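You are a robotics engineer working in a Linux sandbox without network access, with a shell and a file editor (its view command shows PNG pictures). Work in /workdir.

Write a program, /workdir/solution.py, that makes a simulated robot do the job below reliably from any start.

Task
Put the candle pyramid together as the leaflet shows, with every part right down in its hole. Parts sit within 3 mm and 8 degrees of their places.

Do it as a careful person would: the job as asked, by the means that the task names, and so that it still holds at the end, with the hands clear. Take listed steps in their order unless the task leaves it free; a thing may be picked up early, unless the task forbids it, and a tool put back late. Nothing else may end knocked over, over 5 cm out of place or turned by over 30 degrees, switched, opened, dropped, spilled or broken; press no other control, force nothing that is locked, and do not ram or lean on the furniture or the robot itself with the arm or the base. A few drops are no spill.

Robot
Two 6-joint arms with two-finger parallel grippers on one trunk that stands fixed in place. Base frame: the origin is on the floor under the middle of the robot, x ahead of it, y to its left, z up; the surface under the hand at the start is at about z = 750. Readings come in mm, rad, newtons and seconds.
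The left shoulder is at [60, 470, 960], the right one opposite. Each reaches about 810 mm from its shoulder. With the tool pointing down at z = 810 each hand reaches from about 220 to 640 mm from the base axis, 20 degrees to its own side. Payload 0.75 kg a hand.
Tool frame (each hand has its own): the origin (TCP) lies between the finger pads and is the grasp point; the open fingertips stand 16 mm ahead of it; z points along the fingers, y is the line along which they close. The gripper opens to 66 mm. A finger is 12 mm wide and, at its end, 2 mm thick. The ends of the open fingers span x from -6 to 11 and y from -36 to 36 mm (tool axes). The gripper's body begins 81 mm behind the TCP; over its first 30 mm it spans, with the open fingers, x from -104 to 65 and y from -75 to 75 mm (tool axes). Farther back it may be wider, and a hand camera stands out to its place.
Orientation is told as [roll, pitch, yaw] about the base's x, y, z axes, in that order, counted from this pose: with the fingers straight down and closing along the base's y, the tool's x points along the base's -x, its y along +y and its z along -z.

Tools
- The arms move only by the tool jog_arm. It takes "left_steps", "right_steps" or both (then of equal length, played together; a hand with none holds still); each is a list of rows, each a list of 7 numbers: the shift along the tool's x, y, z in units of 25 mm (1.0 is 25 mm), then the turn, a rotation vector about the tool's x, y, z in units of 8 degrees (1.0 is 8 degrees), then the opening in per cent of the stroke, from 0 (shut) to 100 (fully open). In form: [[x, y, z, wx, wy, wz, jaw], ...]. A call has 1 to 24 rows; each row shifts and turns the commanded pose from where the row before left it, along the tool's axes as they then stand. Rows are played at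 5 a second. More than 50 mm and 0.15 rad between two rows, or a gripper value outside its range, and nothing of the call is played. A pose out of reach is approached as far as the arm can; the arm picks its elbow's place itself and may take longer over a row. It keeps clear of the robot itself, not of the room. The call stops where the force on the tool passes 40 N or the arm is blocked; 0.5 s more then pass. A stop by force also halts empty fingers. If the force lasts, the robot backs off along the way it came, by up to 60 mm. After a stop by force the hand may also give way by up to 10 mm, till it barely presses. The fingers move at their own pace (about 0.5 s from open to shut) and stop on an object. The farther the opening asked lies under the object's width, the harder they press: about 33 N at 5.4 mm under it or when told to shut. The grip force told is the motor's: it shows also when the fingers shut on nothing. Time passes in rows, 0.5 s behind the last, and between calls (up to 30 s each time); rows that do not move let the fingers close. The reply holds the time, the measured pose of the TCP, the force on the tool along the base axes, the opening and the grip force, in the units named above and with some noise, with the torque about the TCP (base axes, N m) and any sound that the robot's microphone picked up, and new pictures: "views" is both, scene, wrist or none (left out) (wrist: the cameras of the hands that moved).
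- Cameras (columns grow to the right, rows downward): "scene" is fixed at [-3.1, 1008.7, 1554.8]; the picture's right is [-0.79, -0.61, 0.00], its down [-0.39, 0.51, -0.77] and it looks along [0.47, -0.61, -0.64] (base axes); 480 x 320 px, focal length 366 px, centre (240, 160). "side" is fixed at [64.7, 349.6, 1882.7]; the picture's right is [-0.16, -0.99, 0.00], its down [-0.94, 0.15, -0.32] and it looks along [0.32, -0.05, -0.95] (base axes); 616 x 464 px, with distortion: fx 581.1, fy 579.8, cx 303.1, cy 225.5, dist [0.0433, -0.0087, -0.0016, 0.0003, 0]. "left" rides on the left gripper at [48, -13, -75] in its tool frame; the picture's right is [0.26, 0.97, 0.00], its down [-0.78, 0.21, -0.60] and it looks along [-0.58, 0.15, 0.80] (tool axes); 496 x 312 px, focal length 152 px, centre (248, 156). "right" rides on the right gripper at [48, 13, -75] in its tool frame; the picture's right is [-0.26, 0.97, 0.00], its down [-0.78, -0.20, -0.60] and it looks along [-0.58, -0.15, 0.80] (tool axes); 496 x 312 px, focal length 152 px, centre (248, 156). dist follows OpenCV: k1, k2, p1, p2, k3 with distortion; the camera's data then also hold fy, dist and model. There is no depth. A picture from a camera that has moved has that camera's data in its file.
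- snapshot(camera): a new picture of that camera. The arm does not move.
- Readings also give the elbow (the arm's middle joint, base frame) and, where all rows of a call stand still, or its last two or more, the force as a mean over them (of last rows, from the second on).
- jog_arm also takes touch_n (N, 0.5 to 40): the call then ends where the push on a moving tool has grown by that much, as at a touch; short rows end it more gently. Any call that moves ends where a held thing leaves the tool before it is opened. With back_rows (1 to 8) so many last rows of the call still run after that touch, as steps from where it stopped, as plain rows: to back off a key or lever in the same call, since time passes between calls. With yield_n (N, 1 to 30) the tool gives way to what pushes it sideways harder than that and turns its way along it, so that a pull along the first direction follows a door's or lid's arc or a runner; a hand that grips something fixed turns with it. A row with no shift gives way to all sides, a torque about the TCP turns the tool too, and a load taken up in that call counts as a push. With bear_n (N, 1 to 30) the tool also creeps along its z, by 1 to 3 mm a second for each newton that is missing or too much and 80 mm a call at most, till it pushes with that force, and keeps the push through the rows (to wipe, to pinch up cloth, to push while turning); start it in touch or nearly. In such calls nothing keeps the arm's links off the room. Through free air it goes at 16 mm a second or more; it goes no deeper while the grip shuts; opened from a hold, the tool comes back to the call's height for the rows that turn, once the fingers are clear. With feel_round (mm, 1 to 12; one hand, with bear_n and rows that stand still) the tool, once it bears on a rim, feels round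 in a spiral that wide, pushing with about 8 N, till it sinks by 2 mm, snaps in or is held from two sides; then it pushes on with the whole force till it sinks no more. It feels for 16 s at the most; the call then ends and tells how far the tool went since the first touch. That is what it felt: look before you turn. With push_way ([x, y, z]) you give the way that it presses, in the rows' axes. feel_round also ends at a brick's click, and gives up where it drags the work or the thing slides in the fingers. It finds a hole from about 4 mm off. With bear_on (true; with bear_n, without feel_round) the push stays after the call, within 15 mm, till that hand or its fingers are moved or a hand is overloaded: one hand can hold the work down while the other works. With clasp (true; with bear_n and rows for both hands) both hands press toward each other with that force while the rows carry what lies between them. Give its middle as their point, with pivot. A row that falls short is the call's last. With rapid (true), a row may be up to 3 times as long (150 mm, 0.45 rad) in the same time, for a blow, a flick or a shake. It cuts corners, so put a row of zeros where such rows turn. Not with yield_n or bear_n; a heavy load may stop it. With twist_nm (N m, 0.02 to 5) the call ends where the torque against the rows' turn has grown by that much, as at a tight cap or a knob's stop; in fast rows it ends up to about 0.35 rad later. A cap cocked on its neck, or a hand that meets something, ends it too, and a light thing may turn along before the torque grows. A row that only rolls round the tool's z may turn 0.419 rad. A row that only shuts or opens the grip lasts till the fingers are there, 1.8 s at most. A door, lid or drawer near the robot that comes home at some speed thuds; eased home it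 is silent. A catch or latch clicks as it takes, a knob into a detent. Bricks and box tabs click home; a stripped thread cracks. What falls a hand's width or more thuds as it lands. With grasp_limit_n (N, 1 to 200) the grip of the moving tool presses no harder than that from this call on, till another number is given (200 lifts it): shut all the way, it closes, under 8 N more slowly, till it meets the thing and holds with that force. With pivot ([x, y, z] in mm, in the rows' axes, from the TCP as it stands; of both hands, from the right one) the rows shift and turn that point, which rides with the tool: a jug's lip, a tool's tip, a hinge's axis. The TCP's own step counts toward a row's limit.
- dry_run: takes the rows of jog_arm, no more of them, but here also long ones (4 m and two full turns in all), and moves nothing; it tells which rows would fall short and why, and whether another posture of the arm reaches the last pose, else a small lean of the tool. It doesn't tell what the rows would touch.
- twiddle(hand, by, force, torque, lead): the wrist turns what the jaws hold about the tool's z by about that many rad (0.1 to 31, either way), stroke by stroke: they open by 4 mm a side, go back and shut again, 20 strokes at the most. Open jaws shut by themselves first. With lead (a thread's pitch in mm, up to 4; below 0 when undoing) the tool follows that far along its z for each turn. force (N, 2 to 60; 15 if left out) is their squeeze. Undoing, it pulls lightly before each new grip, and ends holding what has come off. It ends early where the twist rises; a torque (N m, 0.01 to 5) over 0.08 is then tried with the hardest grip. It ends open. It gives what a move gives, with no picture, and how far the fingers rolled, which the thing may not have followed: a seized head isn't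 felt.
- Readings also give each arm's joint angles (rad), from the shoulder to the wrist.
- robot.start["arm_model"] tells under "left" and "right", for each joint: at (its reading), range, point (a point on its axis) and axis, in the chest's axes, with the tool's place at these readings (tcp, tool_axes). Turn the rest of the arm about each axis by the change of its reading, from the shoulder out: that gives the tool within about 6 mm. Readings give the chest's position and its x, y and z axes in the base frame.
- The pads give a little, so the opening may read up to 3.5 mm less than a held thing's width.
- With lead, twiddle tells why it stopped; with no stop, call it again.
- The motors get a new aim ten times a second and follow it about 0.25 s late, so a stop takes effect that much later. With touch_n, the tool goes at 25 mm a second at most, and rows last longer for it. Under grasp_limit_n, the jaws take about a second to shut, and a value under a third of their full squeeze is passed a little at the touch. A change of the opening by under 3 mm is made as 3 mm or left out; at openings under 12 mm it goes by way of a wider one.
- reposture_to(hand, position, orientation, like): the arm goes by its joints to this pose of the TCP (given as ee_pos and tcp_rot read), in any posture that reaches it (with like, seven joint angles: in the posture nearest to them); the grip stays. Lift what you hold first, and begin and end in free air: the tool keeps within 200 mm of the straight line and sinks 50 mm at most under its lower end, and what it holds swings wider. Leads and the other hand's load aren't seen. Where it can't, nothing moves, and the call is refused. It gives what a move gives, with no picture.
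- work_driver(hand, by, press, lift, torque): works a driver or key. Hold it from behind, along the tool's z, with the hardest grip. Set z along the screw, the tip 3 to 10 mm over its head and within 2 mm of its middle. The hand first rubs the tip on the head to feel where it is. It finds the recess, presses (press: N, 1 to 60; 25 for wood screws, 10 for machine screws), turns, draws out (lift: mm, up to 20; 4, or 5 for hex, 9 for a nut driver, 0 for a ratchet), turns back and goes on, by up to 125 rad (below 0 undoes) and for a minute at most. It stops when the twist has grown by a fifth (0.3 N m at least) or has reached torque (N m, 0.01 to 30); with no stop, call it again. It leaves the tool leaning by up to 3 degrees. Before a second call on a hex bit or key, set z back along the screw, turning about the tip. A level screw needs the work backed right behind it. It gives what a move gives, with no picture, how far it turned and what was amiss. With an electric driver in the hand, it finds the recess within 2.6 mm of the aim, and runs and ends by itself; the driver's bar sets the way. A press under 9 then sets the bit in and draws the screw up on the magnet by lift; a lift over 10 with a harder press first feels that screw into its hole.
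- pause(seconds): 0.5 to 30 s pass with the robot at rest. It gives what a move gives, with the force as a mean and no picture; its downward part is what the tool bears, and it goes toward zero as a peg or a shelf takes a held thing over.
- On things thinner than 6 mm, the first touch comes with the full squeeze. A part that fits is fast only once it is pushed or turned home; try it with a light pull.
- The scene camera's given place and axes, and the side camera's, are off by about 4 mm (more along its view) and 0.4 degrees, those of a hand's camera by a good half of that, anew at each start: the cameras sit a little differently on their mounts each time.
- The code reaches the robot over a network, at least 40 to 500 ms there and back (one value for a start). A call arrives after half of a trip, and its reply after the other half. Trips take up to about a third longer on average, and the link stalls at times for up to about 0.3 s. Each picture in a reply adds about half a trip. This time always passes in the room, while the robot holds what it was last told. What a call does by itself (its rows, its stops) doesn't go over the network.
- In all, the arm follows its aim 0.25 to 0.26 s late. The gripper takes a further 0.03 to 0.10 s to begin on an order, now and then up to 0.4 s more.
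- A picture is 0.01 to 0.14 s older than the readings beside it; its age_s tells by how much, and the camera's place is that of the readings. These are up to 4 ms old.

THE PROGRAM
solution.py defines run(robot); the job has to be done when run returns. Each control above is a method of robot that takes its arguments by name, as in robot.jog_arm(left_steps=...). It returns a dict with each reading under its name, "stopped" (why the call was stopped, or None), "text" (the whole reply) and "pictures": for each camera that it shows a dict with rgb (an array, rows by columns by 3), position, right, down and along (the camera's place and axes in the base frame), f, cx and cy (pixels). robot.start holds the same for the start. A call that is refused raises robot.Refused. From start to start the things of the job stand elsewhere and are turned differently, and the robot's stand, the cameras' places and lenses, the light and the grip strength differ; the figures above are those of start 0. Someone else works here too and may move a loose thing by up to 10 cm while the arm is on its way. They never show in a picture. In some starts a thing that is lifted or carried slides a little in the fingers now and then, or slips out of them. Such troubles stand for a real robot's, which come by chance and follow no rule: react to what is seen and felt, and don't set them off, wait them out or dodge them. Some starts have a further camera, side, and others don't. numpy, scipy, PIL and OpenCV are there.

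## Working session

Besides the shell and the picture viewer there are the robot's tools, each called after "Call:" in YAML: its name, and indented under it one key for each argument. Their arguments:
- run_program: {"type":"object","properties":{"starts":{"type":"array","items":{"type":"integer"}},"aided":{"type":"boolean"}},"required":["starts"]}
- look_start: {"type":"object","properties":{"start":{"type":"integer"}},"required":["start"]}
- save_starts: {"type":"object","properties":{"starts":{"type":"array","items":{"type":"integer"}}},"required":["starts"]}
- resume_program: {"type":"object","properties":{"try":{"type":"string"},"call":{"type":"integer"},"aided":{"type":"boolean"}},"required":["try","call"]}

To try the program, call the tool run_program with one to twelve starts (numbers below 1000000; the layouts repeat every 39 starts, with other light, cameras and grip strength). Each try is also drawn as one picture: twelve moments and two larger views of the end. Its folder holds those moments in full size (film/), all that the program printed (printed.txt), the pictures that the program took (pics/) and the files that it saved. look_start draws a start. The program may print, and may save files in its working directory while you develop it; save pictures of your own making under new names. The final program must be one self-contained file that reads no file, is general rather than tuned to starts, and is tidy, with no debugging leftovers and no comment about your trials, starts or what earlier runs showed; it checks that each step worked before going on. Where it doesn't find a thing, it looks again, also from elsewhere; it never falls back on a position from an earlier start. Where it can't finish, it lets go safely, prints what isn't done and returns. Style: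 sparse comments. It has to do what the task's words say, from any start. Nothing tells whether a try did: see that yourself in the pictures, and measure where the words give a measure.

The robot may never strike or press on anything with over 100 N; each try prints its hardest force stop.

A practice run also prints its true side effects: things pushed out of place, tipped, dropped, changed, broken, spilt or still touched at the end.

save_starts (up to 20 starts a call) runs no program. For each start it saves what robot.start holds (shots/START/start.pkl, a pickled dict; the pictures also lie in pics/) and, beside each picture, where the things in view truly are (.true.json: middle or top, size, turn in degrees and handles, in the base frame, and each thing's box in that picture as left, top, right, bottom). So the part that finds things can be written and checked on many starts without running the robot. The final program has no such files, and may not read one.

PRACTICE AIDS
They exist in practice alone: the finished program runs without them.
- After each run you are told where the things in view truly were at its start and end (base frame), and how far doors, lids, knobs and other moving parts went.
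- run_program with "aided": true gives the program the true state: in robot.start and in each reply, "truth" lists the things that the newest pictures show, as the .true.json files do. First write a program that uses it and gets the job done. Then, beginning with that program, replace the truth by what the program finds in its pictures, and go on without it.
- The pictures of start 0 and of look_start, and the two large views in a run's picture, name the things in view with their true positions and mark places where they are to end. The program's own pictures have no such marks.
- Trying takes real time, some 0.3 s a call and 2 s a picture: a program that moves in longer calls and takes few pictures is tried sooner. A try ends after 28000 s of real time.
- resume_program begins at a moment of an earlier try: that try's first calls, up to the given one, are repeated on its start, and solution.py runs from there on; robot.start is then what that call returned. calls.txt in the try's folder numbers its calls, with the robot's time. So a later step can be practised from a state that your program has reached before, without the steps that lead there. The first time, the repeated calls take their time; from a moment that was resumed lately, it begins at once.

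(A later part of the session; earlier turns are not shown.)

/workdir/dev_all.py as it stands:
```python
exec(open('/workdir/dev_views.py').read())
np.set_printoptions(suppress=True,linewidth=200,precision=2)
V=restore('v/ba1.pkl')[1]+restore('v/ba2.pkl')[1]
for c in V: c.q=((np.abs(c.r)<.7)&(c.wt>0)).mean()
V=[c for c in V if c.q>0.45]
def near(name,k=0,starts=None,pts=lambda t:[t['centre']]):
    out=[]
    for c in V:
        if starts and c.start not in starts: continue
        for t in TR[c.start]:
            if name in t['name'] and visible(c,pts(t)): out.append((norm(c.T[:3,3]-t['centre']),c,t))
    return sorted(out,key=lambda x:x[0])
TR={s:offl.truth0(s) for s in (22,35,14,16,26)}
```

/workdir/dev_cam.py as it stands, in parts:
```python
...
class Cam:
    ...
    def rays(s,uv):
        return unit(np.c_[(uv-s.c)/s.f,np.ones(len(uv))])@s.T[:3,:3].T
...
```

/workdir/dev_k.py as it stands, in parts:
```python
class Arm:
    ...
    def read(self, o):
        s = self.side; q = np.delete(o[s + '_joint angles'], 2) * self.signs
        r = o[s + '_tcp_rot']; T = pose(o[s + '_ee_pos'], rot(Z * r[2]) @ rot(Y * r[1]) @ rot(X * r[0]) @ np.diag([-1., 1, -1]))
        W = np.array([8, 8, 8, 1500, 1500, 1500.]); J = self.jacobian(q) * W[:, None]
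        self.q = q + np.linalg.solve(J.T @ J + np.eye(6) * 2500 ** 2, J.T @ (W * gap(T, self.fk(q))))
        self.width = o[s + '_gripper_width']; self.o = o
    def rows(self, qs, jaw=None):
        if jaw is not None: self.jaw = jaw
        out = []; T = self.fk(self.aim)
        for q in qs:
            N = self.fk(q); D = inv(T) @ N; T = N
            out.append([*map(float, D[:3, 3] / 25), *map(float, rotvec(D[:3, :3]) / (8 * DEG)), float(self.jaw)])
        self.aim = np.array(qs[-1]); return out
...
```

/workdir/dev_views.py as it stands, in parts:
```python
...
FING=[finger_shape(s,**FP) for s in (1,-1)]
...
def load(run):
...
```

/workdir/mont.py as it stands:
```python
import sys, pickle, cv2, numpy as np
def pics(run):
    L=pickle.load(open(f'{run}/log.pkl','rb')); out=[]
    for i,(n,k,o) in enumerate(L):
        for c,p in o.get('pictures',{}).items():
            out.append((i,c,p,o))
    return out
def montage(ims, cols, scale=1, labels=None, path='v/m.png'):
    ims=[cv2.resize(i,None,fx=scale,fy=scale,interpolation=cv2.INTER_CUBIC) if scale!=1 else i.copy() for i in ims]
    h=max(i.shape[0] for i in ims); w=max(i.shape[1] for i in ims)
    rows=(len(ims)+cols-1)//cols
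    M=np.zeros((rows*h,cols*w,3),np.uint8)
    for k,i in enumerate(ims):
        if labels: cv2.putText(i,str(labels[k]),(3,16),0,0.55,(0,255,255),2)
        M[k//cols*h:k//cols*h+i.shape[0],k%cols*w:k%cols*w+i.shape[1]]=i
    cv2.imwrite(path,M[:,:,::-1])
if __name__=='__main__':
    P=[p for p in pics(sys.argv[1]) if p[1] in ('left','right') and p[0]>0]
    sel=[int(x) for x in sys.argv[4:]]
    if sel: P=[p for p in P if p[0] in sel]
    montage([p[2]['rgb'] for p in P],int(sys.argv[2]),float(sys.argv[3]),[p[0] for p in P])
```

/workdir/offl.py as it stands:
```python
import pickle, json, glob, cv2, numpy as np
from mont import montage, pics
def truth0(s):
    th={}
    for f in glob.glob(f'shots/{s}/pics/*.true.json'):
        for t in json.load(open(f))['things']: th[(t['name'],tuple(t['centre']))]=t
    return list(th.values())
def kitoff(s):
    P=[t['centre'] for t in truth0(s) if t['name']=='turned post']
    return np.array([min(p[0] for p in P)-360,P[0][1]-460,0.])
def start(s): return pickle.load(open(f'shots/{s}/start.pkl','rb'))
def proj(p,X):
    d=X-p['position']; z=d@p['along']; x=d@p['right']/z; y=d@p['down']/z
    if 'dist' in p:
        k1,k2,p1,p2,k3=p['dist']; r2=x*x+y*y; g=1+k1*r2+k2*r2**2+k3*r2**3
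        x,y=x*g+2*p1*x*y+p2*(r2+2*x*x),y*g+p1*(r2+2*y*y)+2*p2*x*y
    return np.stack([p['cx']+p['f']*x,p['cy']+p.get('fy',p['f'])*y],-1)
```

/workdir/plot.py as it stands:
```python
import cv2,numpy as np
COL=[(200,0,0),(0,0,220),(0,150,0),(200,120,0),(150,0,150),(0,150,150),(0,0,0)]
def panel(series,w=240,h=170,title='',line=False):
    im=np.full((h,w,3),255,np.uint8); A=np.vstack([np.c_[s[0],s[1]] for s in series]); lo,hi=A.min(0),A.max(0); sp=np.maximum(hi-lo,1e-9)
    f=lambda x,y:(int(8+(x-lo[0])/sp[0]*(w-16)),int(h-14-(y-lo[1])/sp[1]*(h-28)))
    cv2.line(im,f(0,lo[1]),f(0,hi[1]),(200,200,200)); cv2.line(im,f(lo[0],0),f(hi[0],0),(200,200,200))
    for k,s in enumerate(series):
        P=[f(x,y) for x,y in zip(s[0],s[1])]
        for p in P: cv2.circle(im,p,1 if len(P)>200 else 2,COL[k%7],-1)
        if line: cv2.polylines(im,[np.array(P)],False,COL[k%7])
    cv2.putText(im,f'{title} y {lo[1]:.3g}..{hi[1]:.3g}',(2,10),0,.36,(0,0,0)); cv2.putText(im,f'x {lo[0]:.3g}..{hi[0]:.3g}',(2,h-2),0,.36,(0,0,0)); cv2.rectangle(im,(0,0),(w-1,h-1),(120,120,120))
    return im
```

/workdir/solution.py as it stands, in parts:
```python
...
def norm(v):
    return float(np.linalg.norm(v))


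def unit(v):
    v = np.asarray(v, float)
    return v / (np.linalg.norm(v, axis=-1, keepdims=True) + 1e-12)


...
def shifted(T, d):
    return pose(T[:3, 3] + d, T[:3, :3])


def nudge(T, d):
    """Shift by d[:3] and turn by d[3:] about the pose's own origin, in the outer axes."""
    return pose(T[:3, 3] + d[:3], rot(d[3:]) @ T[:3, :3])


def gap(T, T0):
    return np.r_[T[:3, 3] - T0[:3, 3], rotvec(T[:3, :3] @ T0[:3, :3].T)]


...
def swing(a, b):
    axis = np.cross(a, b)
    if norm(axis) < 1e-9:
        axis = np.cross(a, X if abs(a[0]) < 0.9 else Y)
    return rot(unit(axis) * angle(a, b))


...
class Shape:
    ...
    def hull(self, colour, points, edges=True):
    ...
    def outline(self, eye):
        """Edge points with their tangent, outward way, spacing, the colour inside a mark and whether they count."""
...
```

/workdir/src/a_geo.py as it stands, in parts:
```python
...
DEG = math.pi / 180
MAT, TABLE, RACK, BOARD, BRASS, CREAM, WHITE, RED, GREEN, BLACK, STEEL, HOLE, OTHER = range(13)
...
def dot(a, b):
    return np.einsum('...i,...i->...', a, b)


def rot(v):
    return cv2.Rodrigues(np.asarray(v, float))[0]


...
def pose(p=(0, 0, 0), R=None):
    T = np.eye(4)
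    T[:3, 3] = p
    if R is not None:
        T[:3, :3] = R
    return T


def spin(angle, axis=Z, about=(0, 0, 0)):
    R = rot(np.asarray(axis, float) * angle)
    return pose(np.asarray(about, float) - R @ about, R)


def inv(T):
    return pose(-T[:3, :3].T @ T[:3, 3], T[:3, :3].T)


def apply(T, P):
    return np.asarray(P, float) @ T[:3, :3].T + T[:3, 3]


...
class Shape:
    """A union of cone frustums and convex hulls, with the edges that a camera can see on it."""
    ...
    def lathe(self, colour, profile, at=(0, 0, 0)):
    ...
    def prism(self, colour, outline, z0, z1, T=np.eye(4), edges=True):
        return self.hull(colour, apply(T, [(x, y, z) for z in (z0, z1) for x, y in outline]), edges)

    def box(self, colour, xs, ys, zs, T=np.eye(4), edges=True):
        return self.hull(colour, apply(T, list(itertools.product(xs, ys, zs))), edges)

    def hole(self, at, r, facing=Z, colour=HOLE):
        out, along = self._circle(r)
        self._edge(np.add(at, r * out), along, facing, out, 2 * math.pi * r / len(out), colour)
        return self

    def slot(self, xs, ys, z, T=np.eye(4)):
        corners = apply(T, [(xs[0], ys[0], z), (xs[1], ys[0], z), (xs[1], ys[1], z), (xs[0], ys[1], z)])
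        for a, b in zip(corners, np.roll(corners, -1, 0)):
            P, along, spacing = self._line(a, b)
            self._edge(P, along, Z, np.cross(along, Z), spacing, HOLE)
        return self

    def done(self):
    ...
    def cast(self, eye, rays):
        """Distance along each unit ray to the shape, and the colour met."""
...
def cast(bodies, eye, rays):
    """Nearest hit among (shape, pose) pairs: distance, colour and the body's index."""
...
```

View /workdir/v/m.png

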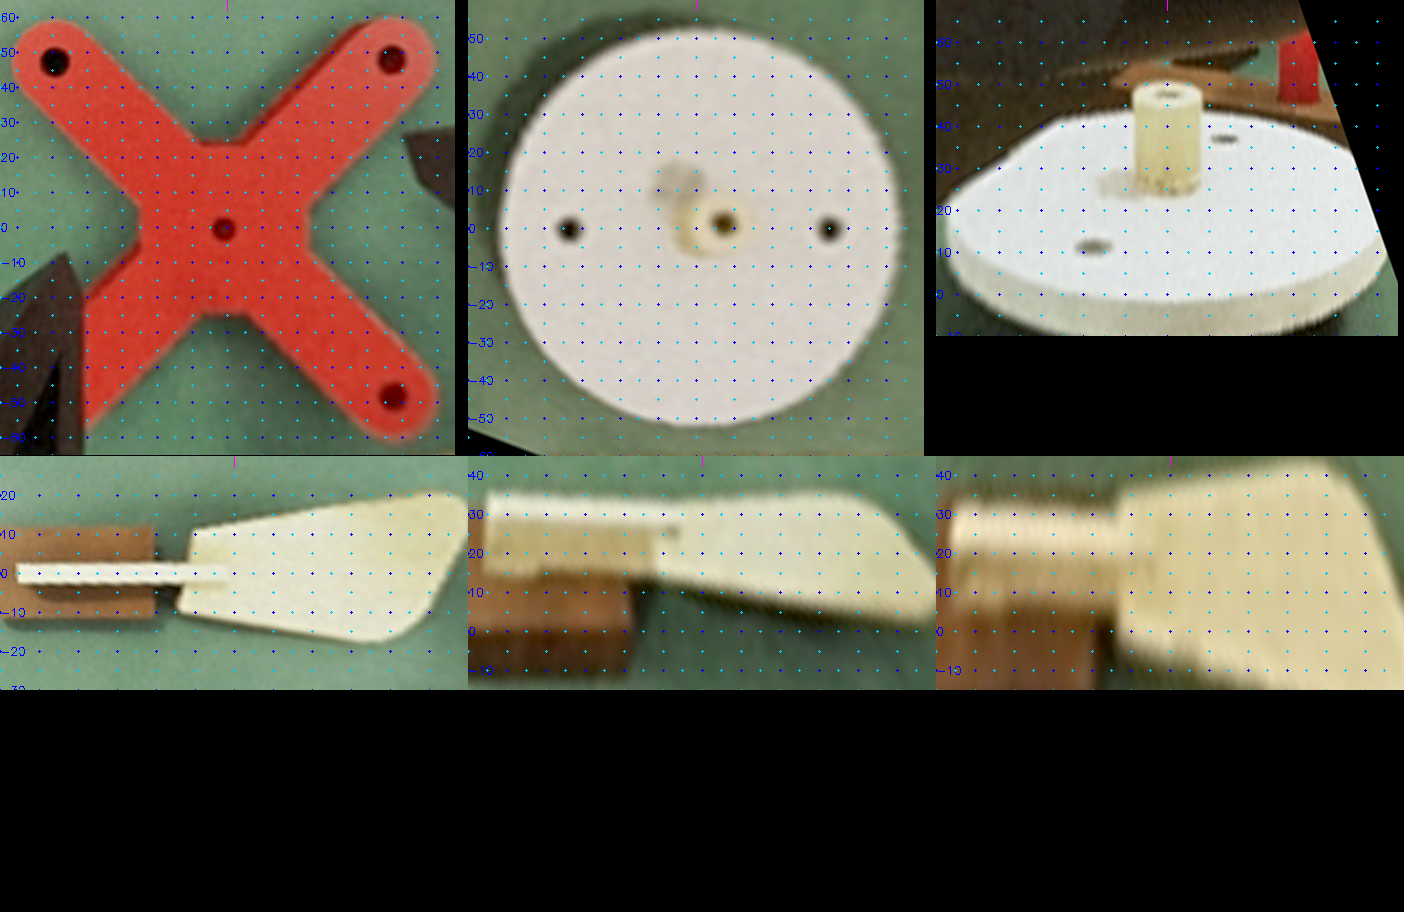

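```bash
cd /workdir; cat > src/b_parts.py <<'E'


# ---------------------------------------------------------------- the kit (mm; origin under the middle of the base)

BOARD_TOP, POST_AT, CUP_AT = 18.0, 48.0, 84.5
QUARTERS = np.arange(4) * math.pi / 2


def polygon(r, n, turn=0.0):
    return [(r * math.cos(a), r * math.sin(a)) for a in np.arange(n) * 2 * math.pi / n + turn]


def kit_shape():
    s = Shape(4.0)
    s.box(MAT, (-234.3, 111.9), (-458.0, 416.6), (-2, 0))
    s.prism(BOARD, polygon(110.6, 8, math.pi / 8), 0, BOARD_TOP)
    for a in QUARTERS:
        s.hole(apply(spin(a), (POST_AT, POST_AT, BOARD_TOP)), 4.6)
        s.lathe(BRASS, [(17, 0), (17, 1.5), (8.5, 1.5), (8.5, 13)], apply(spin(a), (CUP_AT, 0, BOARD_TOP)))
    s.lathe(BRASS, [(9.6, 0), (9.6, 5.4)], (0, 0, BOARD_TOP)).hole((0, 0, BOARD_TOP + 5.4), 2.9)
    racks = [(-45.5, 170, 144.5, 15.1, 19.2), (-45.7, -245, 144.5, 15, 15.5), (64.5, -175.1, 19.9, 19.9, 29.5),
             (-170.4, -135, 20.1, 20.1, 19.1), (-192.8, 15.2, 12.6, 35.2, 7.3)]
    racks += [(-185 + 89.5 * i, 262.6, 12, 21.9, 14.3) for i in range(2)]
    racks += [(-185 + 84.7 * i, -322.8, 12, 21.9, 14.3) for i in range(4)]
    for x, y, a, b, h in racks:
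        s.box(RACK, (x - a, x + a), (y - b, y + b), (0, h))
    return s.done()


def post_shape():
    return Shape().lathe(CREAM, [(4.2, 0), (4.2, 14), (8.5, 14), (8.5, 30), (6.5, 33), (8.5, 37), (6.5, 42), (6.5, 95),
                                 (8.5, 100), (6.5, 105), (8.5, 109), (8.5, 124), (3.7, 124), (3.7, 133),
                                 (1.5, 142)]).done()


def candle_shape():
    return Shape().lathe(RED, [(7, 0), (7, 66), (2.5, 70)]).done()


def fir_shape():
    s = Shape().lathe(RACK, [(3, 0), (3, 8), (10, 8), (10, 12)])
    return s.lathe(GREEN, [(13, 16), (13, 25), (10.5, 27), (10.5, 39), (7.5, 41), (7.5, 52), (2.5, 55), (0.3, 65)]).done()


def snowman_shape():
    s = Shape().lathe(WHITE, [(3, 0), (3, 8), (10, 8), (13, 14), (13, 24), (9, 32), (10, 36), (10, 48)])
    return s.lathe(BLACK, [(10, 48), (10, 49.5), (6.5, 49.5), (6.5, 62)]).done()


def disc_shape():
    s = Shape(3.0).lathe(STEEL, [(2.5, 0), (2.5, 18)]).lathe(WHITE, [(51, 18), (51, 27)]).lathe(CREAM, [(8, 27), (8, 49)])
    return s.hole((0, 0, 49), 2.6).hole((34, 0, 27), 3.4).hole((-34, 0, 27), 3.4).done()


def cross_shape():
    s = Shape()
    end = [(68 + 11.5 * math.cos(a), 11.5 * math.sin(a)) for a in np.linspace(-1, 1, 9) * math.pi / 2]
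    for a in (1, 3):
        s.prism(RED, end + [(-x, y) for x, y in end], 0, 10.5, spin(a * math.pi / 4))
    s.lathe(RED, [(24, 0), (24, 10.5)]).hole((0, 0, 10.5), 3.2)
    for a in QUARTERS:
        s.hole(apply(spin(a), (POST_AT, POST_AT, 10.5)), 4.1)
    return s.done()


def hub_shape():
    s = Shape().lathe(STEEL, [(2, 0), (2, 104)]).lathe(CREAM, [(9.5, 104), (9.5, 128), (33.5, 128), (33.5, 146)])
    s.lathe(RED, [(6.5, 146), (6.5, 166), (2, 173)])
    for k in range(6):
        s.slot((17, 30), (-1, 1), 146, spin(k * math.pi / 3))
    return s.done()


def vane_shape():
    s = Shape().box(CREAM, (-6, 38), (-2.5, 2.5), (0, 12)).box(CREAM, (-6, 6), (-1, 1), (-12, 0))
    blade = [(36, -11), (86, -20), (95, -16), (106, 15), (102, 21), (38, 11)]
    return s.prism(CREAM, blade, -1, 1, pose((0, 0, 8), rot(X * 30 * DEG))).done()
E
cat > t10.py <<'E'
exec(open('dev_all.py').read()); KS0=kit_shape(**KP); exec(open('src/b_parts.py').read())
SH={'turned post':post_shape(),'pyramid candle':candle_shape(),'wooden fir':fir_shape(),'wooden snowman':snowman_shape(),'snow disc':disc_shape(),'cross frame':cross_shape(),'hub shaft':hub_shape()}
from collections import defaultdict
D=defaultdict(list); mats=defaultdict(list)
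for c in V:
    if c.q<0.6: continue
    bodies=[(KS0,c.kit)]; bad=[]
    for t in TR[c.start]:
        if t['name'] in SH and t['tilt']<2: bodies.append((SH[t['name']],pose([*t['centre'][:2],t['foot_top_z'][0]],rot(Z*t['yaw']*DEG))))
        else: bodies.append((Shape().lathe(OTHER,[(65,0),(65,45)]).done(),pose([*t['centre'][:2],762])))
    v,u=np.mgrid[0:c.h:2,0:c.w:2]; d,col,w=cast(bodies,c.T[:3,3],c.rays(np.c_[u.ravel(),v.ravel()]*1.))
    P=c.T[:3,3]+c.rays(np.c_[u.ravel(),v.ravel()]*1.)*np.minimum(d,1e4)[:,None]-c.kit[:3,3]
    col[(col==TABLE)&((P[:,0]>125)|(np.abs(P[:,1])>520))]=OTHER; col[(col==WHITE)&(w==0)]=OTHER
    col=col.reshape(u.shape).astype(np.uint8); k=np.ones((3,3),np.uint8); ok=(cv2.erode(col,k)==cv2.dilate(col,k))&~c.mask[::2,::2]
    fm=cv2.erode(c.mask.astype(np.uint8),np.ones((15,15),np.uint8))[::2,::2]>0; fm[145:]=0; col[fm]=13; ok|=fm
    im=c.img[::2,::2]; m=np.median(im[ok&(col==MAT)],0); mats[c.run,c.hand].append(m)
    for k in range(14):
        px=im[ok&(col==k)]
        if len(px): D[k,c.run,c.hand].append(px[np.random.permutation(len(px))[:150]])
for k,m in mats.items(): m=np.array(m); print(k,np.median(m,0),m.std(0),np.log(m[:,[0,2]]/m[:,1:2]).std(0))
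from plot import *
ims=[]; names='MAT TABLE RACK BOARD BRASS CREAM WHITE RED GREEN BLACK STEEL HOLE OTHER FING'.split()
for ax in (0,1):
  for grp in ((0,8,6,5,9,13),(1,2,3,4,5,7,10)):
    S=[]
    for k in grp:
        F=[]
        for (kk,r,h),px in D.items():
            if kk==k:
                px=np.vstack(px); px=px[np.random.permutation(len(px))[:70]]; l=np.log(px+12)-np.log(np.median(mats[r,h],0)+12); F.append(np.c_[l[:,0]-l[:,1],l[:,2]-l[:,1],l.mean(1)])
        F=np.vstack(F); S.append((F[:,0],F[:,1+ax]))
    ims.append(panel(S,480,360,' '.join(names[k] for k in grp)))
montage(ims,2)
E
python3 t10.py
```

```text
('runs/003_start22', 'left') [ 90. 121.  89.] [10.2  12.33 10.51] [0.02 0.02]
('runs/003_start22', 'right') [110. 136. 104.] [0. 0. 0.] [0. 0.]
('runs/005_start35', 'left') [68.  89.5 61. ] [7.47 8.78 6.41] [0.03 0.01]
('runs/005_start35', 'right') [ 93. 119.  80.] [ 8.78 10.26  8.04] [0.02 0.02]
('runs/005_start14', 'left') [ 82. 114.  80.] [11.99 13.86 11.23] [0.03 0.02]
('runs/005_start14', 'right') [102. 125.  94.] [12.95 12.97 12.4 ] [0.03 0.03]
('runs/005_start16', 'left') [77.5 99.  67.5] [7.56 8.39 6.1 ] [0.03 0.01]
('runs/005_start16', 'right') [ 99.  118.5  77. ] [11.25 12.34  9.43] [0.02 0.02]
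('runs/005_start26', 'left') [70.   91.25 64.  ] [7.76 8.87 7.01] [0.03 0.02]
('runs/005_start26', 'right') [106.  127.5  92. ] [11.55 11.8  11.53] [0.04 0.04]
('runs/006_start22', 'left') [ 84. 119.  85.] [9.24 8.83 8.13] [0.04 0.02]
('runs/006_start22', 'right') [112.  139.  106.5] [5.31 6.94 4.92] [0. 0.]Traceback (most recent call last):
  File "/workdir/t10.py", line 31, in <module>
    F=np.vstack(F); S.append((F[:,0],F[:,1+ax]))
    return _nx.concatenate(arrs, 0, dtype=dtype, casting=casting)
           ~~~~~~~~~~~~~~~^^^^^^^^^^^^^^^^^^^^^^^^^^^^^^^^^^^^^^^
ValueError: need at least one array to concatenate
```

```bash
cd /workdir; sed -i 's/(1,2,3,4,5,7,10)/(1,2,3,4,5,7)/; s/^for k,m in mats.items.*$//' t10.py; python3 t10.py
```

```text
(no output)
```

View /workdir/v/m.png

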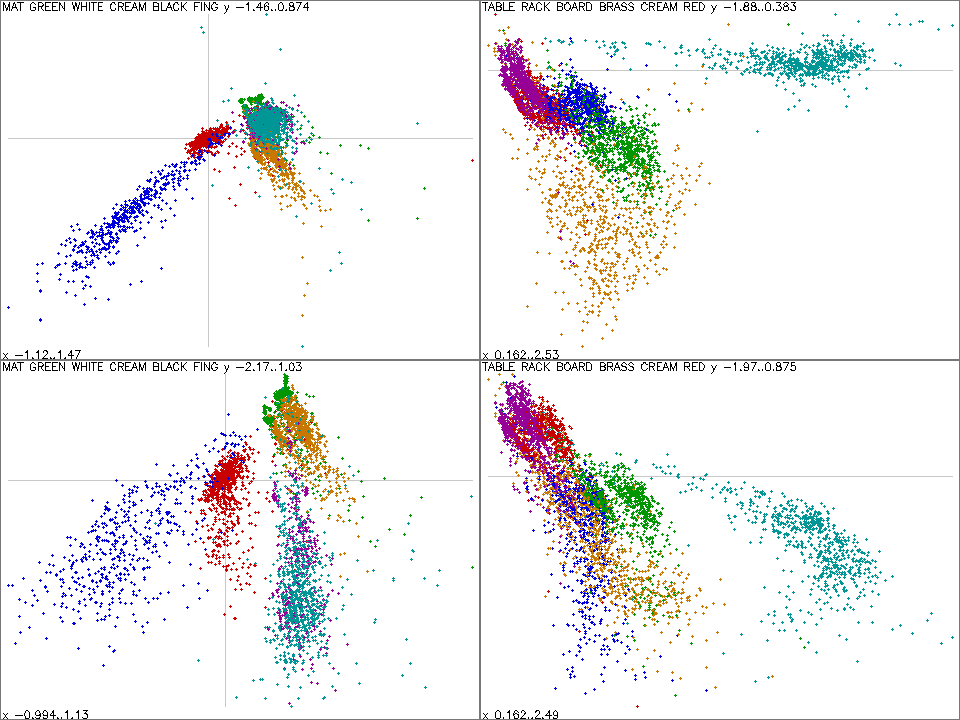

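```bash
cd /workdir; cat > dev_gmm.py <<'E'
def gmm(F,k,it=40):
    F=F[np.random.default_rng(0).permutation(len(F))[:20000]]
    u=np.linalg.svd(F-F.mean(0),full_matrices=False)[0][:,0]; R=np.eye(k)[np.minimum((np.argsort(np.argsort(u))*k)//len(u),k-1)]; w=np.ones(len(F))[:,None]
    for _ in range(it):
        P=[];out=[];Wn=[]
        for j in range(k):
            r=R[:,j]*(w[:,j] if w.shape[1]==k else 1); m=r@F/r.sum(); C=((F-m)*r[:,None]).T@(F-m)/R[:,j].sum()+np.diag([.025,.025,.06])**2
            d=dot((F-m)@np.linalg.inv(C),F-m); P.append(R[:,j].mean()/np.sqrt(np.linalg.det(C))*(1+d/6)**-4.5); Wn.append(9/(6+d)); out.append((m,C))
        P=np.array(P).T; R=P/(P.sum(1,keepdims=True)); w=np.array(Wn).T
    return out
def table(FF,ks):
    names='MAT TABLE RACK BOARD BRASS CREAM WHITE RED GREEN BLACK STEEL HOLE OTHER'.split(); rows=[]
    for k,n in ks.items():
        for m,C in gmm(FF[k],n):
            L=np.linalg.cholesky(C); rows.append(f"    ({names[k]}, "+', '.join(str(int(round(100*x))) for x in [*m,*L[np.tril_indices(3)]])+"),")
    return '\n'.join(rows)
E
cat >> t10.py <<'E'
exec(open('dev_gmm.py').read())
FF=defaultdict(list)
for (k,r,h),px in D.items():
    l=np.log(np.vstack(px)+12)-np.log(np.median(mats[r,h],0)+12); FF[9 if k==13 else k].append(np.c_[l[:,0]-l[:,1],l[:,2]-l[:,1],l.mean(1)])
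FF={k:np.vstack(v) for k,v in FF.items()}
open('v/colours.txt','w').write(table(FF,{0:2,1:2,2:2,3:2,4:2,5:2,6:2,7:2,8:1,9:1})); print(open('v/colours.txt').read())
E
python3 t10.py
```

```text
    (MAT, 1, 1, 0, 6, 3, 4, 10, 6, 16),
    (MAT, 4, -2, -57, 9, -1, 6, 13, 0, 29),
    (TABLE, 42, -21, 42, 7, -4, 7, -1, 4, 11),
    (TABLE, 52, -30, 27, 6, -3, 8, -10, 8, 15),
    (RACK, 66, -24, -20, 8, -4, 7, -9, 6, 14),
    (RACK, 68, -26, -92, 8, -5, 12, -2, 2, 32),
    (BOARD, 88, -55, -18, 10, -9, 11, -9, 5, 12),
    (BOARD, 95, -49, -64, 7, -3, 15, -6, 6, 27),
    (BRASS, 91, -101, -92, 15, 20, 27, -12, -13, 14),
    (BRASS, 64, -91, -28, 12, -18, 24, -26, 11, 17),
    (CREAM, 34, -6, 55, 5, -6, 7, -7, 8, 12),
    (CREAM, 46, -30, 9, 6, -6, 7, -14, 10, 14),
    (WHITE, 25, 27, 79, 4, 1, 3, 6, 3, 11),
    (WHITE, 32, 13, 40, 8, -4, 7, -13, 12, 15),
    (RED, 189, 7, -68, 14, 4, 8, -11, 1, 23),
    (RED, 165, 5, -34, 21, -3, 6, -13, 0, 12),
    (GREEN, -44, -52, -51, 22, 21, 8, 32, 6, 28),
    (BLACK, 34, 11, -101, 6, -1, 7, -8, 8, 42),
```

```bash
cd /workdir; python3 - <<'E'
col=open('v/colours.txt').read()
src='''

# ---------------------------------------------------------------- seeing

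# Material, mean of (log R/G, log B/G, log brightness) against the mat's, Cholesky factor of the spread; in hundredths.
COLOURS = np.array([
'''+col+'''
    (STEEL, 35, 0, -40, 8, -4, 14, 0, 0, 45),
], float)
RNG = np.random.default_rng(0)


class Node:
    """A pose relative to a parent, with the shape that stands there."""

    def __init__(self, T, parent=None, shape=None):
        self.T, self.parent, self.shape = T, parent, shape

    def world(self):
        return self.T if self.parent is None else self.parent.world() @ self.T

    def rides_on(self, node):
        return self is node or (self.parent is not None and self.parent.rides_on(node))


def spread(shift, turn):
    return np.diag(np.r_[np.broadcast_to(shift, 3), np.broadcast_to(turn, 3) * DEG] ** 2.0)


def mat_colour(rgb):
    r, g, b = rgb.reshape(-1, 3).T.astype(float)
    green = (g > 1.1 * r) & (g > 1.15 * b) & (g < 1.9 * r) & (g < 1.9 * b) & (g > 35)
    return np.median(rgb.reshape(-1, 3)[green], 0) if green.sum() > 1500 else None


def materials(rgb, mat):
    """For each pixel, how well it matches each material (0 to 255)."""
    log = (np.log(cv2.GaussianBlur(rgb.astype(np.float32), (0, 0), 0.5) + 12) - np.log(mat + 12)).astype(np.float32)
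    mix = np.array([[1, -1, 0], [0, -1, 1], [1 / 3, 1 / 3, 1 / 3]])
    like = np.zeros((OTHER + 1, *rgb.shape[:2]), np.float32)
    for row in COLOURS:
        L = np.zeros((3, 3))
        L[np.tril_indices(3)] = row[4:] * 0.013
        d = cv2.transform(log, np.linalg.solve(L, np.c_[mix, -row[1:4] / 100]))
        t = 1 / (1 + cv2.transform(d * d, np.ones((1, 3)) / 6))
        like[int(row[0])] += (t * t) ** 2 * np.float32(np.linalg.det(L) ** -0.5)
    like[OTHER] = 0.15
    return (np.sqrt(like / like.sum(0)) * 255).astype(np.uint8)


class View:
    """One picture, the node of its camera and the nodes of the things that stood there."""

    def __init__(self, picture, camera, mat, bodies, hand=None):
        self.rgb, self.camera, self.bodies, self.hand = picture['rgb'], camera, bodies, hand
        self.f = np.array([picture['f'], picture.get('fy', picture['f'])])
        self.c = np.array([picture['cx'], picture['cy']]) - 0.5
        if picture.get('dist') is not None:
            lens = np.array([[self.f[0], 0, self.c[0]], [0, self.f[1], self.c[1]], [0, 0, 1]])
            self.rgb = cv2.undistort(self.rgb, lens, np.array(picture['dist'], float))
        self.size = np.array(self.rgb.shape[1::-1]) - (0, 12 if hand else 0)
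        self.match = materials(self.rgb, mat)

    def eye(self):
        return self.camera.world()[:3, 3]

    def project(self, P):
        Q = apply(inv(self.camera.world()), P)
        return Q[..., :2] / np.maximum(Q[..., 2:], 1e-3) * self.f + self.c, Q[..., 2]

    def inside(self, uv, border=3):
        return ((uv > border) & (uv < self.size - 1 - border)).all(-1)

    def rays(self, uv):
        return unit(np.c_[(uv - self.c) / self.f, np.ones(len(uv))]) @ self.camera.world()[:3, :3].T

    def cast(self, uv, without=()):
        bodies = [b for b in self.bodies if b not in without]
        depth, colour, which = cast([(b.shape, b.world()) for b in bodies], self.eye(), self.rays(uv))
        return depth, colour, np.array([self.bodies.index(b) for b in bodies] + [-1])[which]

    def lookup(self, colour, uv):
        u, v = (np.clip(np.rint(uv[..., k]), 0, self.size[k] - 1).astype(int) for k in (0, 1))
        return self.match[colour, v, u] * np.float32(1 / 255)


class Edges:
    """Points on the outlines of some bodies that a view should show, with the materials on both sides."""

    def __init__(self, view, targets, spacing=2.0):
        self.view, eye = view, view.eye()
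        found = [np.zeros((0, 11))]
        for body in targets:
            if body in view.bodies:
                T = body.world()
                P, tangent, out, step, mark, usable = body.shape.outline(apply(inv(T), eye))
                W = apply(T, P)
                uv, depth = view.project(W)
                k = np.nonzero(usable & (depth > 10) & view.inside(uv))[0]
                along, across = (view.project(W[k] + 0.1 * d[k] @ T[:3, :3].T)[0] - uv[k] for d in (tangent, out))
                n = unit(along[:, ::-1] * (1, -1))
                n *= np.sign(dot(n, across))[:, None]
                length = np.linalg.norm(along, axis=1) * 10 * step[k]
                rows = np.c_[W[k], uv[k], n, mark[k], depth[k], np.full(len(k), view.bodies.index(body)), length]
                found.append(rows[k * 0.618034 % 1 < length / spacing])
        rows = np.vstack(found)
        n, mark = len(rows), rows[:, 7] >= 0
        depth, colour, which = view.cast(np.vstack([rows[:, 3:5] - 0.3 * rows[:, 5:7], rows[:, 3:5] + 0.9 * rows[:, 5:7]]))
        far = np.linalg.norm(rows[:, :3] - eye, axis=1)
        seen = (which[:n] == rows[:, 9]) & (np.abs(depth[:n] - far) < 6 + 0.06 * far)
        seen &= mark | ((depth[n:] > far - 1) & (colour[n:] != colour[:n]))
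        self.inner, self.outer = np.where(mark, rows[:, 7], colour[:n]).astype(int)[seen], colour[n:][seen]
        rows = rows[seen]
        self.W, self.uv, self.normal, self.depth = rows[:, :3], rows[:, 3:5], rows[:, 5:7], rows[:, 8]
        self.body = rows[:, 9].astype(int)

    def rates(self, node, way):
        """Pixels that each point moves along `way` per nudge of a node."""
        view = self.view
        g = np.c_[way * view.f, -dot(way, self.uv - view.c)] / self.depth[:, None] @ view.camera.world()[:3, :3].T
        frame = np.eye(3) if node.parent is None else node.parent.world()[:3, :3]
        sign = np.array([b.rides_on(node) for b in view.bodies], float)[self.body] - view.camera.rides_on(node)
        return np.c_[g @ frame, np.cross(self.W - node.world()[:3, 3], g) @ frame] * sign[:, None]

    def search(self, reach):
        """Offset of the best fitting edge along each normal, and its quality from 0 to 1."""
        s = np.arange(-reach - 3, reach + 3.1, 0.5)
        uv = (self.uv[:, None] + self.normal[:, None] * s[:, None]).astype(np.float32)
        rgb = cv2.remap(self.view.rgb, uv[..., 0], uv[..., 1], cv2.INTER_CUBIC, borderMode=cv2.BORDER_REPLICATE)
        step = rgb[:, 2:].astype(np.float32) - rgb[:, :-2]
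        sharp = np.linalg.norm(step, axis=2)
        a, b = self.view.lookup(self.inner[:, None], uv), self.view.lookup(self.outer[:, None], uv)
        a, b = a / (a + b + 0.15), b / (a + b + 0.15)
        a[(self.inner == HOLE) | (self.inner == STEEL)] = 0.6
        b = np.where((self.outer == OTHER)[:, None], 0.8 - 0.8 * a, b)
        i = np.arange(6, len(s) - 6)
        within, beyond = (a[:, i - 2] + a[:, i - 4]) / 2, (b[:, i + 3] + b[:, i + 5]) / 2
        peak = (sharp[:, i - 1] >= sharp[:, i - 2]) & (sharp[:, i - 1] > sharp[:, i])
        peak &= (self.inner != HOLE)[:, None] | (step[:, i - 1].sum(2) > 0)
        quality = peak * np.minimum(1.6 * within, 1) * np.minimum(0.25 + 1.3 * beyond, 1)
        quality *= np.clip((sharp[:, i - 1] - 3) / (sharp[:, i - 1] + 8) * 1.3, 0, 1)
        best, n = (quality * np.exp(-0.7 * (s[i] / reach) ** 2)).argmax(1), np.arange(len(a))
        lo, mid, hi = (sharp[n, i[best] - 1 + d] for d in (-1, 0, 1))
        return s[i[best]] + np.clip(0.25 * (lo - hi) / np.minimum(lo - 2 * mid + hi, -1e-6), -0.5, 0.5), quality[n, best]


ROUGH, FINE = ((10, 5), (7, 3), (5, 2)), ((4, 1.5), (3, 1.0), (2, 0.6), (2, 0.5))


def fit(views, targets, priors, stages=FINE):
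    """Moves the nodes in priors (node: mean, covariance) till the targets' outlines lie on the pictures' edges."""
    nodes = list(priors)
    for reach, scale in stages:
        H, b = np.zeros((6 * len(nodes),) * 2), np.zeros(6 * len(nodes))
        for k, (mean, cov) in enumerate(priors.values()):
            part = slice(6 * k, 6 * k + 6)
            H[part, part] = np.linalg.inv(cov)
            b[part] = H[part, part] @ gap(mean, nodes[k].T)
        rows = [np.zeros((0, len(b) + 2))]
        for view in views:
            e = Edges(view, targets)
            if len(e.uv):
                rows.append(np.column_stack([*e.search(reach), *(e.rates(node, e.normal) for node in nodes)]))
        rows = np.vstack(rows)
        r, quality, J, x = rows[:, 0], rows[:, 1], rows[:, 2:], np.zeros(len(b))
        for _ in range(3):
            w = quality / (1 + ((r - J @ x) / scale) ** 2) ** 2 / max(scale, 0.8) ** 2
            total = H + J.T @ (J * w[:, None])
            x = np.linalg.solve(total, b + J.T @ (w * r))
        for node, d in zip(nodes, x.reshape(-1, 6)):
            node.T = nudge(node.T, d)
    cov = np.linalg.inv(total)
    return {node: cov[6 * k:6 * k + 6, 6 * k:6 * k + 6] for k, node in enumerate(nodes)}


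def support(views, targets):
    """Share of the targets' outline that the pictures bear out, and the number of points tried."""
    good = count = 0
    for view in views:
        e = Edges(view, targets)
        if len(e.uv):
            r, quality = e.search(2)
            good += (np.minimum(quality * 2.5, 1) / (1 + (r / 0.9) ** 4)).sum()
            count += len(r)
    return good / (count + 3), count


def align(views, targets, node, cov, tries=500):
    """Coarse search for a node's pose by the materials on both sides of the outlines."""
    sets = []
    for view in views:
        e = Edges(view, targets, 4.0)
        k = RNG.permutation(len(e.uv))[:max(60, 300 // len(views))]
        if len(k):
            J = np.stack([e.rates(node, np.broadcast_to(way, e.uv.shape)) for way in np.eye(2)], 1)
            sets.append((view, e.uv[k], e.normal[k], J[k], e.inner[k], e.outer[k]))
    best, root = np.zeros(6), np.linalg.cholesky(cov)
    for scale in (1.3, 1.0, 0.6, 0.35, 0.2, 0.1):
        x = best + RNG.normal(size=(tries, 6)) * RNG.uniform(0.3, scale + 0.3, (tries, 1)) * scale @ root.T
        x[0] = best
        score = -0.5 * (np.linalg.solve(root, x.T) ** 2).sum(0)
        for view, uv, normal, J, inner, outer in sets:
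            at = uv + np.einsum('nij,tj->tni', J, x)
            margin = normal * (1.2 + 1.5 * scale)
            a, b = view.lookup(inner, at - margin), view.lookup(outer, at + margin)
            b = np.where(outer == OTHER, 1 - view.lookup(inner, at + margin), b)
            score += np.where(view.inside(at, 0), np.minimum(a + 0.1, 0.8) * np.minimum(b + 0.2, 0.8), 0.15).sum(1)
        best = x[score.argmax()]
    node.T = nudge(node.T, best)
'''
open('src/c_vision.py','w').write(src)
E
cat > src/d_arm.py <<'E'


# ---------------------------------------------------------------- the arms

def finger_shape(side):
    def inner(z):
        return 0.75 + 0.087 * (15 - z)

    mirror, s = np.diag([1.0, side, 1, 1]), Shape(1.5)
    blade = [(x, inner(18) + t, 18) for x in (-2.2, 7.8) for t in (0, 1.4)]
    blade += [(x, y, z) for x, z in ((-26.2, -53.9), (19.5, -39.4)) for y in (inner(z), 26.8)]
    knuckle = [(17.4 + 10 * math.cos(a), -48.8 + 10 * math.sin(a)) for a in np.radians([-70, -25, 15, 50, 85])]
    s.hull(BLACK, apply(mirror, blade))
    s.hull(BLACK, apply(mirror, [(x, y, z) for x, z in knuckle + [(0, -50)] for y in (inner(z), 27)]), edges=False)
    s.box(BLACK, (-17, 19), (inner(-57), 27), (-90, -52), mirror, edges=False).done()
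    s.edges = s.edges[(s.edges[:, 2] > -30) | ((s.edges[:, 2] > -48) & (s.edges[:, 0] < 0))]
    return s


FINGERS = {side: finger_shape(side) for side in (1, -1)}
PALM = Shape().box(OTHER, (-50, 50), (-75, 75), (-150, -81), edges=False).box(
    OTHER, (-104, 66), (-32, 32), (-150, -81), edges=False).box(
    OTHER, (32, 68), (-32, 32), (-90, -58), edges=False).lathe(OTHER, [(42, -235), (42, -150)]).done()
LINK = Shape().lathe(OTHER, [(50, -30), (50, 310)]).done()
# Spread of the errors learnt from pictures: zero, give and gain of each joint, stand, tool, rest at this posture.
ERRORS = np.r_[np.array([1, 1, 1.2, 2.5, 2, 2.5, 0.01, 0.1, 0.2, 0.5, 0.7, 0.01, 0.4, 0.5, 0.3, 0.3, 0.5, 0.2]) * DEG,
               5, 4, 4, np.full(3, 0.4 * DEG), 1, 1, 2.5, np.full(3, 0.3 * DEG), 1, 1, 1, np.full(3, 0.22 * DEG)]


class Arm:
    def __init__(self, robot, side):
        self.robot, self.side = robot, side
        model = robot.start['arm_model'][side]
        points, axes, at, ranges = (np.delete(model[k], 2, 0) for k in ('point', 'axis', 'at', 'range'))
        self.signs = np.where([1, 0, 0, 1, 0, 1], np.sign(axes[0, 2]), 1.0)
        self.shoulder = points[1] + robot.start['chest position']
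        upper = points[2] - points[1]
        self.upper, self.fore, self.palm = norm(upper), norm(points[4] - points[2]), norm(model['tcp'] - points[4])
        self.crook = math.atan2((rot(-Z * at[0] * self.signs[0]) @ upper)[0], upper[2]) - at[1]
        self.low, self.high = ranges[:, 0] + 0.08, ranges[:, 1] - 0.08
        self.low[4] = 0.2
        self.lag = np.radians([[0.3, 1.6, 0.8, 0.15, 0.3, 0.25], [-0.3, 0.25, 0.0, -0.15, 0.0, -0.25]])
        self.errors, self.doubt = np.zeros(len(ERRORS)), np.diag(ERRORS ** 2)
        self.q, self.opening, self.reply = None, 100.0, robot.start
        self.read(robot.start)
        self.aim, self.in_step = self.q.copy(), False
        self.mount = inv(self.fk(self.q)) @ camera_pose(robot.start['pictures'][side])

    def frames(self, q):
        waist = rot(Z * q[0])
        fore = waist @ rot(Y * (q[1] + q[2]))
        rolled = fore @ rot(Z * q[3])
        R = rolled @ rot(Y * q[4]) @ rot(Z * q[5])
        elbow = self.shoulder + waist @ (math.sin(q[1] + self.crook), 0, math.cos(q[1] + self.crook)) * self.upper
        wrist = elbow + fore[:, 2] * self.fore
        return (pose(wrist + R[:, 2] * self.palm, R), np.array([self.shoulder] * 2 + [elbow] + [wrist] * 3),
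                np.array([Z, waist[:, 1], waist[:, 1], fore[:, 2], rolled[:, 1], R[:, 2]]))

    def fk(self, q):
        return self.frames(q)[0]

    def jacobian(self, q, point=(0, 0, 0)):
        T, points, axes = self.frames(q)
        return np.vstack([np.cross(axes, apply(T, point) - points).T, axes.T])

    def ik(self, T):
        w = T[:3, 3] - T[:3, 2] * self.palm - self.shoulder
        d, a, b = norm(w), self.upper, self.fore
        if not 100 < d < a + b - 0.5:
            return None
        down, q0 = math.atan2(math.hypot(w[0], w[1]), w[2]), math.atan2(w[1], w[0])
        q1 = down - math.acos((a * a + d * d - b * b) / (2 * a * d)) - self.crook
        pitch = down + math.acos((b * b + d * d - a * a) / (2 * b * d))
        R = (rot(Z * q0) @ rot(Y * pitch)).T @ T[:3, :3]
        return np.array([q0, q1, pitch - q1, math.atan2(R[1, 2], R[0, 2]), math.acos(np.clip(R[2, 2], -1, 1)),
                         math.atan2(R[2, 1], -R[2, 0])])

    def weight(self, q):
        """Rough torque of the arm's own weight at each joint, in N m."""
        T, points, axes = self.frames(q)
        masses = ((8, (points[1] + 2 * points[2]) / 3, 1), (8, (points[2] + 2 * points[3]) / 3, 2),
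                  (8.5, points[3] + 75 * T[:3, 2], 5))
        return sum(m / 1000 * dot(np.cross(Z, p - points), axes) * (np.arange(6) <= k) for m, p, k in masses)

    def _joint_terms(self, q):
        return np.array([np.ones(6), self.weight(q), q - (0, 0.3, 1.3, 0, 1, 0)])

    def hand(self, q=None):
        """Where the tool truly is at these joint readings."""
        q, e = self.q if q is None else q, self.errors
        T = self.fk(q + (e[:18].reshape(3, 6) * self._joint_terms(q)).sum(0)) @ pose(e[24:27], rot(e[27:30]))
        return nudge(shifted(spin(1, e[21:24], self.shoulder) @ T, e[18:21]), e[30:])

    def error_rates(self):
        T, J = self.fk(self.q), self.jacobian(self.q)
        stand = np.eye(6)
        stand[:3, 3:] = np.cross(np.eye(3), T[:3, 3] - self.shoulder).T
        return np.hstack([*(J * t for t in self._joint_terms(self.q)), stand, np.kron(np.eye(2), T[:3, :3]), np.eye(6)])

    def belief(self):
        H = self.error_rates()
        return self.hand(), H @ self.doubt @ H.T + spread(0.12, 0.03)

    def learn(self, T, cov):
        """Takes in the tool's pose and its covariance after a fit that began from belief()."""
        mean, before = self.belief()
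        gain = self.doubt @ self.error_rates().T @ np.linalg.inv(before)
        self.errors = self.errors + gain @ gap(T, mean)
        self.doubt = self.doubt - gain @ (before - cov) @ gain.T
        self.errors[30:] += gap(T, self.hand())

    def solve(self, T):
        """Joint readings at which the tool truly stands at T, or None."""
        aim = T
        for _ in range(4):
            q = self.ik(aim)
            if q is None:
                return None
            aim = nudge(aim, gap(T, self.hand(q)))
        return q if (q > self.low).all() and (q < self.high).all() else None

    def read(self, reply):
        q = np.delete(reply[self.side + '_joint angles'], 2) * self.signs
        roll, pitch, yaw = reply[self.side + '_tcp_rot']
        T = pose(reply[self.side + '_ee_pos'], rot(Z * yaw) @ rot(Y * pitch) @ rot(X * roll) @ np.diag([-1.0, 1, -1]))
        weights = np.array([8, 8, 8, 1500, 1500, 1500.0])
        J = self.jacobian(q) * weights[:, None]
        q = q + np.linalg.solve(J.T @ J + 2500 ** 2 * np.eye(6), J.T @ (weights * gap(T, self.fk(q))))
        if self.q is not None:
            keep = np.where(np.arange(len(ERRORS)) < 30, 1, math.exp(-norm(q - self.q) / 0.8))
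            self.errors = self.errors * keep
            self.doubt = self.doubt * np.outer(keep, keep) + np.diag((1 - keep ** 2) * ERRORS ** 2)
        self.q, self.width, self.reply = q, reply[self.side + '_gripper_width'], reply

    def links(self, q=None):
        _, points, _ = self.frames(self.q if q is None else q)
        return [pose(a, swing(Z, b - a)) for a, b in (points[1:3], points[2:4])]


def camera_pose(picture):
    U, _, V = np.linalg.svd(np.c_[picture['right'], picture['down'], picture['along']])
    return pose(picture['position'], U @ V)


def finger_nodes(hand, width):
    return [Node(pose((0, side * width / 2, 0)), hand, shape) for side, shape in FINGERS.items()]
E
cat > build.sh <<'E'
cat src/[a-z]_*.py "$@" > solution.py
E
python3 - <<'E'
import glob
exec(''.join(open(f).read() for f in sorted(glob.glob('src/?_*.py'))))
import offl
np.set_printoptions(suppress=True,precision=3)
for s in (0,5,9):
    class R: start=offl.start(s)
    for h in ('left','right'): print(Arm(R,h).mount[:3].ravel())
E
```

```text
[  0.257  -0.775  -0.577  48.286   0.966   0.207   0.152 -12.336   0.001
  -0.597   0.803 -74.593]
[ -0.256  -0.776  -0.577  48.631   0.967  -0.204  -0.154  13.279   0.002
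  -0.597   0.802 -74.483]
[  0.257  -0.775  -0.578  47.933   0.966   0.205   0.155 -13.2    -0.002
  -0.598   0.801 -74.535]
[ -0.255  -0.775  -0.578  47.745   0.967  -0.205  -0.151  11.995  -0.002
  -0.598   0.802 -74.361]
[  0.256  -0.775  -0.578  48.3     0.967   0.206   0.153 -13.009   0.001
  -0.598   0.802 -74.556]
[ -0.258  -0.774  -0.578  48.466   0.966  -0.206  -0.155  12.161   0.001
  -0.598   0.801 -74.344]
```

```bash
cd /workdir; ls runs/006_start22 runs/006_start22/pics | head -24 | tr '\n' ' '; df -h /workdir | tail -1; du -sh runs; head -c 600 runs/006_start22/calls.txt; python3 - <<'E'
import pickle,cv2,numpy as np,glob
L=pickle.load(open('runs/004_start37/log.pkl','rb'))
print({n for n,k,o in L})
o=[o for n,k,o in L if n=='snapshot']
if o: print(list(o[0].keys()), {k:v for k,v in list(o[0]['pictures'].values())[0].items() if k!='rgb'})
L=pickle.load(open('runs/006_start22/log.pkl','rb'))
p=L[4][2]['pictures']['left']; print([f for f in sorted(glob.glob('runs/006_start22/pics/*.png')) if cv2.imread(f).shape==p['rgb'].shape and (cv2.imread(f)[...,::-1]==p['rgb']).all()], list(p))
E
```

```text
runs/006_start22: calls.txt film film.png log.pkl pics printed.txt solution.py  runs/006_start22/pics: 000_left.json 000_left.png 000_right.json 000_right.png 000_scene.json 000_scene.png 000_side.json 000_side.png 001_left.json 001_left.png 001_right.json 001_right.png 002_left.json 002_left.png /dev/vda        252G  2.4G   79G   3% /
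297M	runs
1 1.6 s jog_arm
2 3.9 s jog_arm
3 6.3 s jog_arm
4 8.8 s jog_arm
5 11.2 s jog_arm
6 13.4 s jog_arm
7 15.8 s jog_arm
8 18.1 s jog_arm
9 20.4 s jog_arm
10 22.6 s jog_arm
11 24.0 s jog_arm
12 26.4 s jog_arm
13 28.6 s jog_arm
14 30.6 s jog_arm
15 32.7 s jog_arm
16 34.9 s jog_arm
17 37.1 s jog_arm
18 39.8 s jog_arm
19 41.8 s jog_arm
20 43.7 s jog_arm
21 45.9 s jog_arm
22 49.2 s jog_arm
23 52.4 s jog_arm
24 55.1 s jog_arm
25 57.3 s jog_arm
26 59.6 s jog_arm
27 62.6 s jog_arm
28 64.7 s jog_arm
29 66.0 s jog_arm
30 67.9 s jog_arm
31 70.7 s jog_arm
32 73.2 s jog_arm
33 75.6 s jog_arm
34 77.7 s jog_arm
3{'start', 'jog_arm', 'snapshot'}
['stopped', 'text', 'taken', 'pictures'] {'position': array([ 365.4, -278.3, 1092. ]), 'right': array([-0.9658,  0.2259,  0.1274]), 'down': array([0.2053, 0.3657, 0.9079]), 'along': array([ 0.1584,  0.9029, -0.3995]), 'f': 151.5, 'cx': 248.0, 'cy': 156.0, 'age_s': 0.04}
['runs/006_start22/pics/005_left.png'] ['position', 'right', 'down', 'along', 'f', 'cx', 'cy', 'age_s', 'rgb']
```

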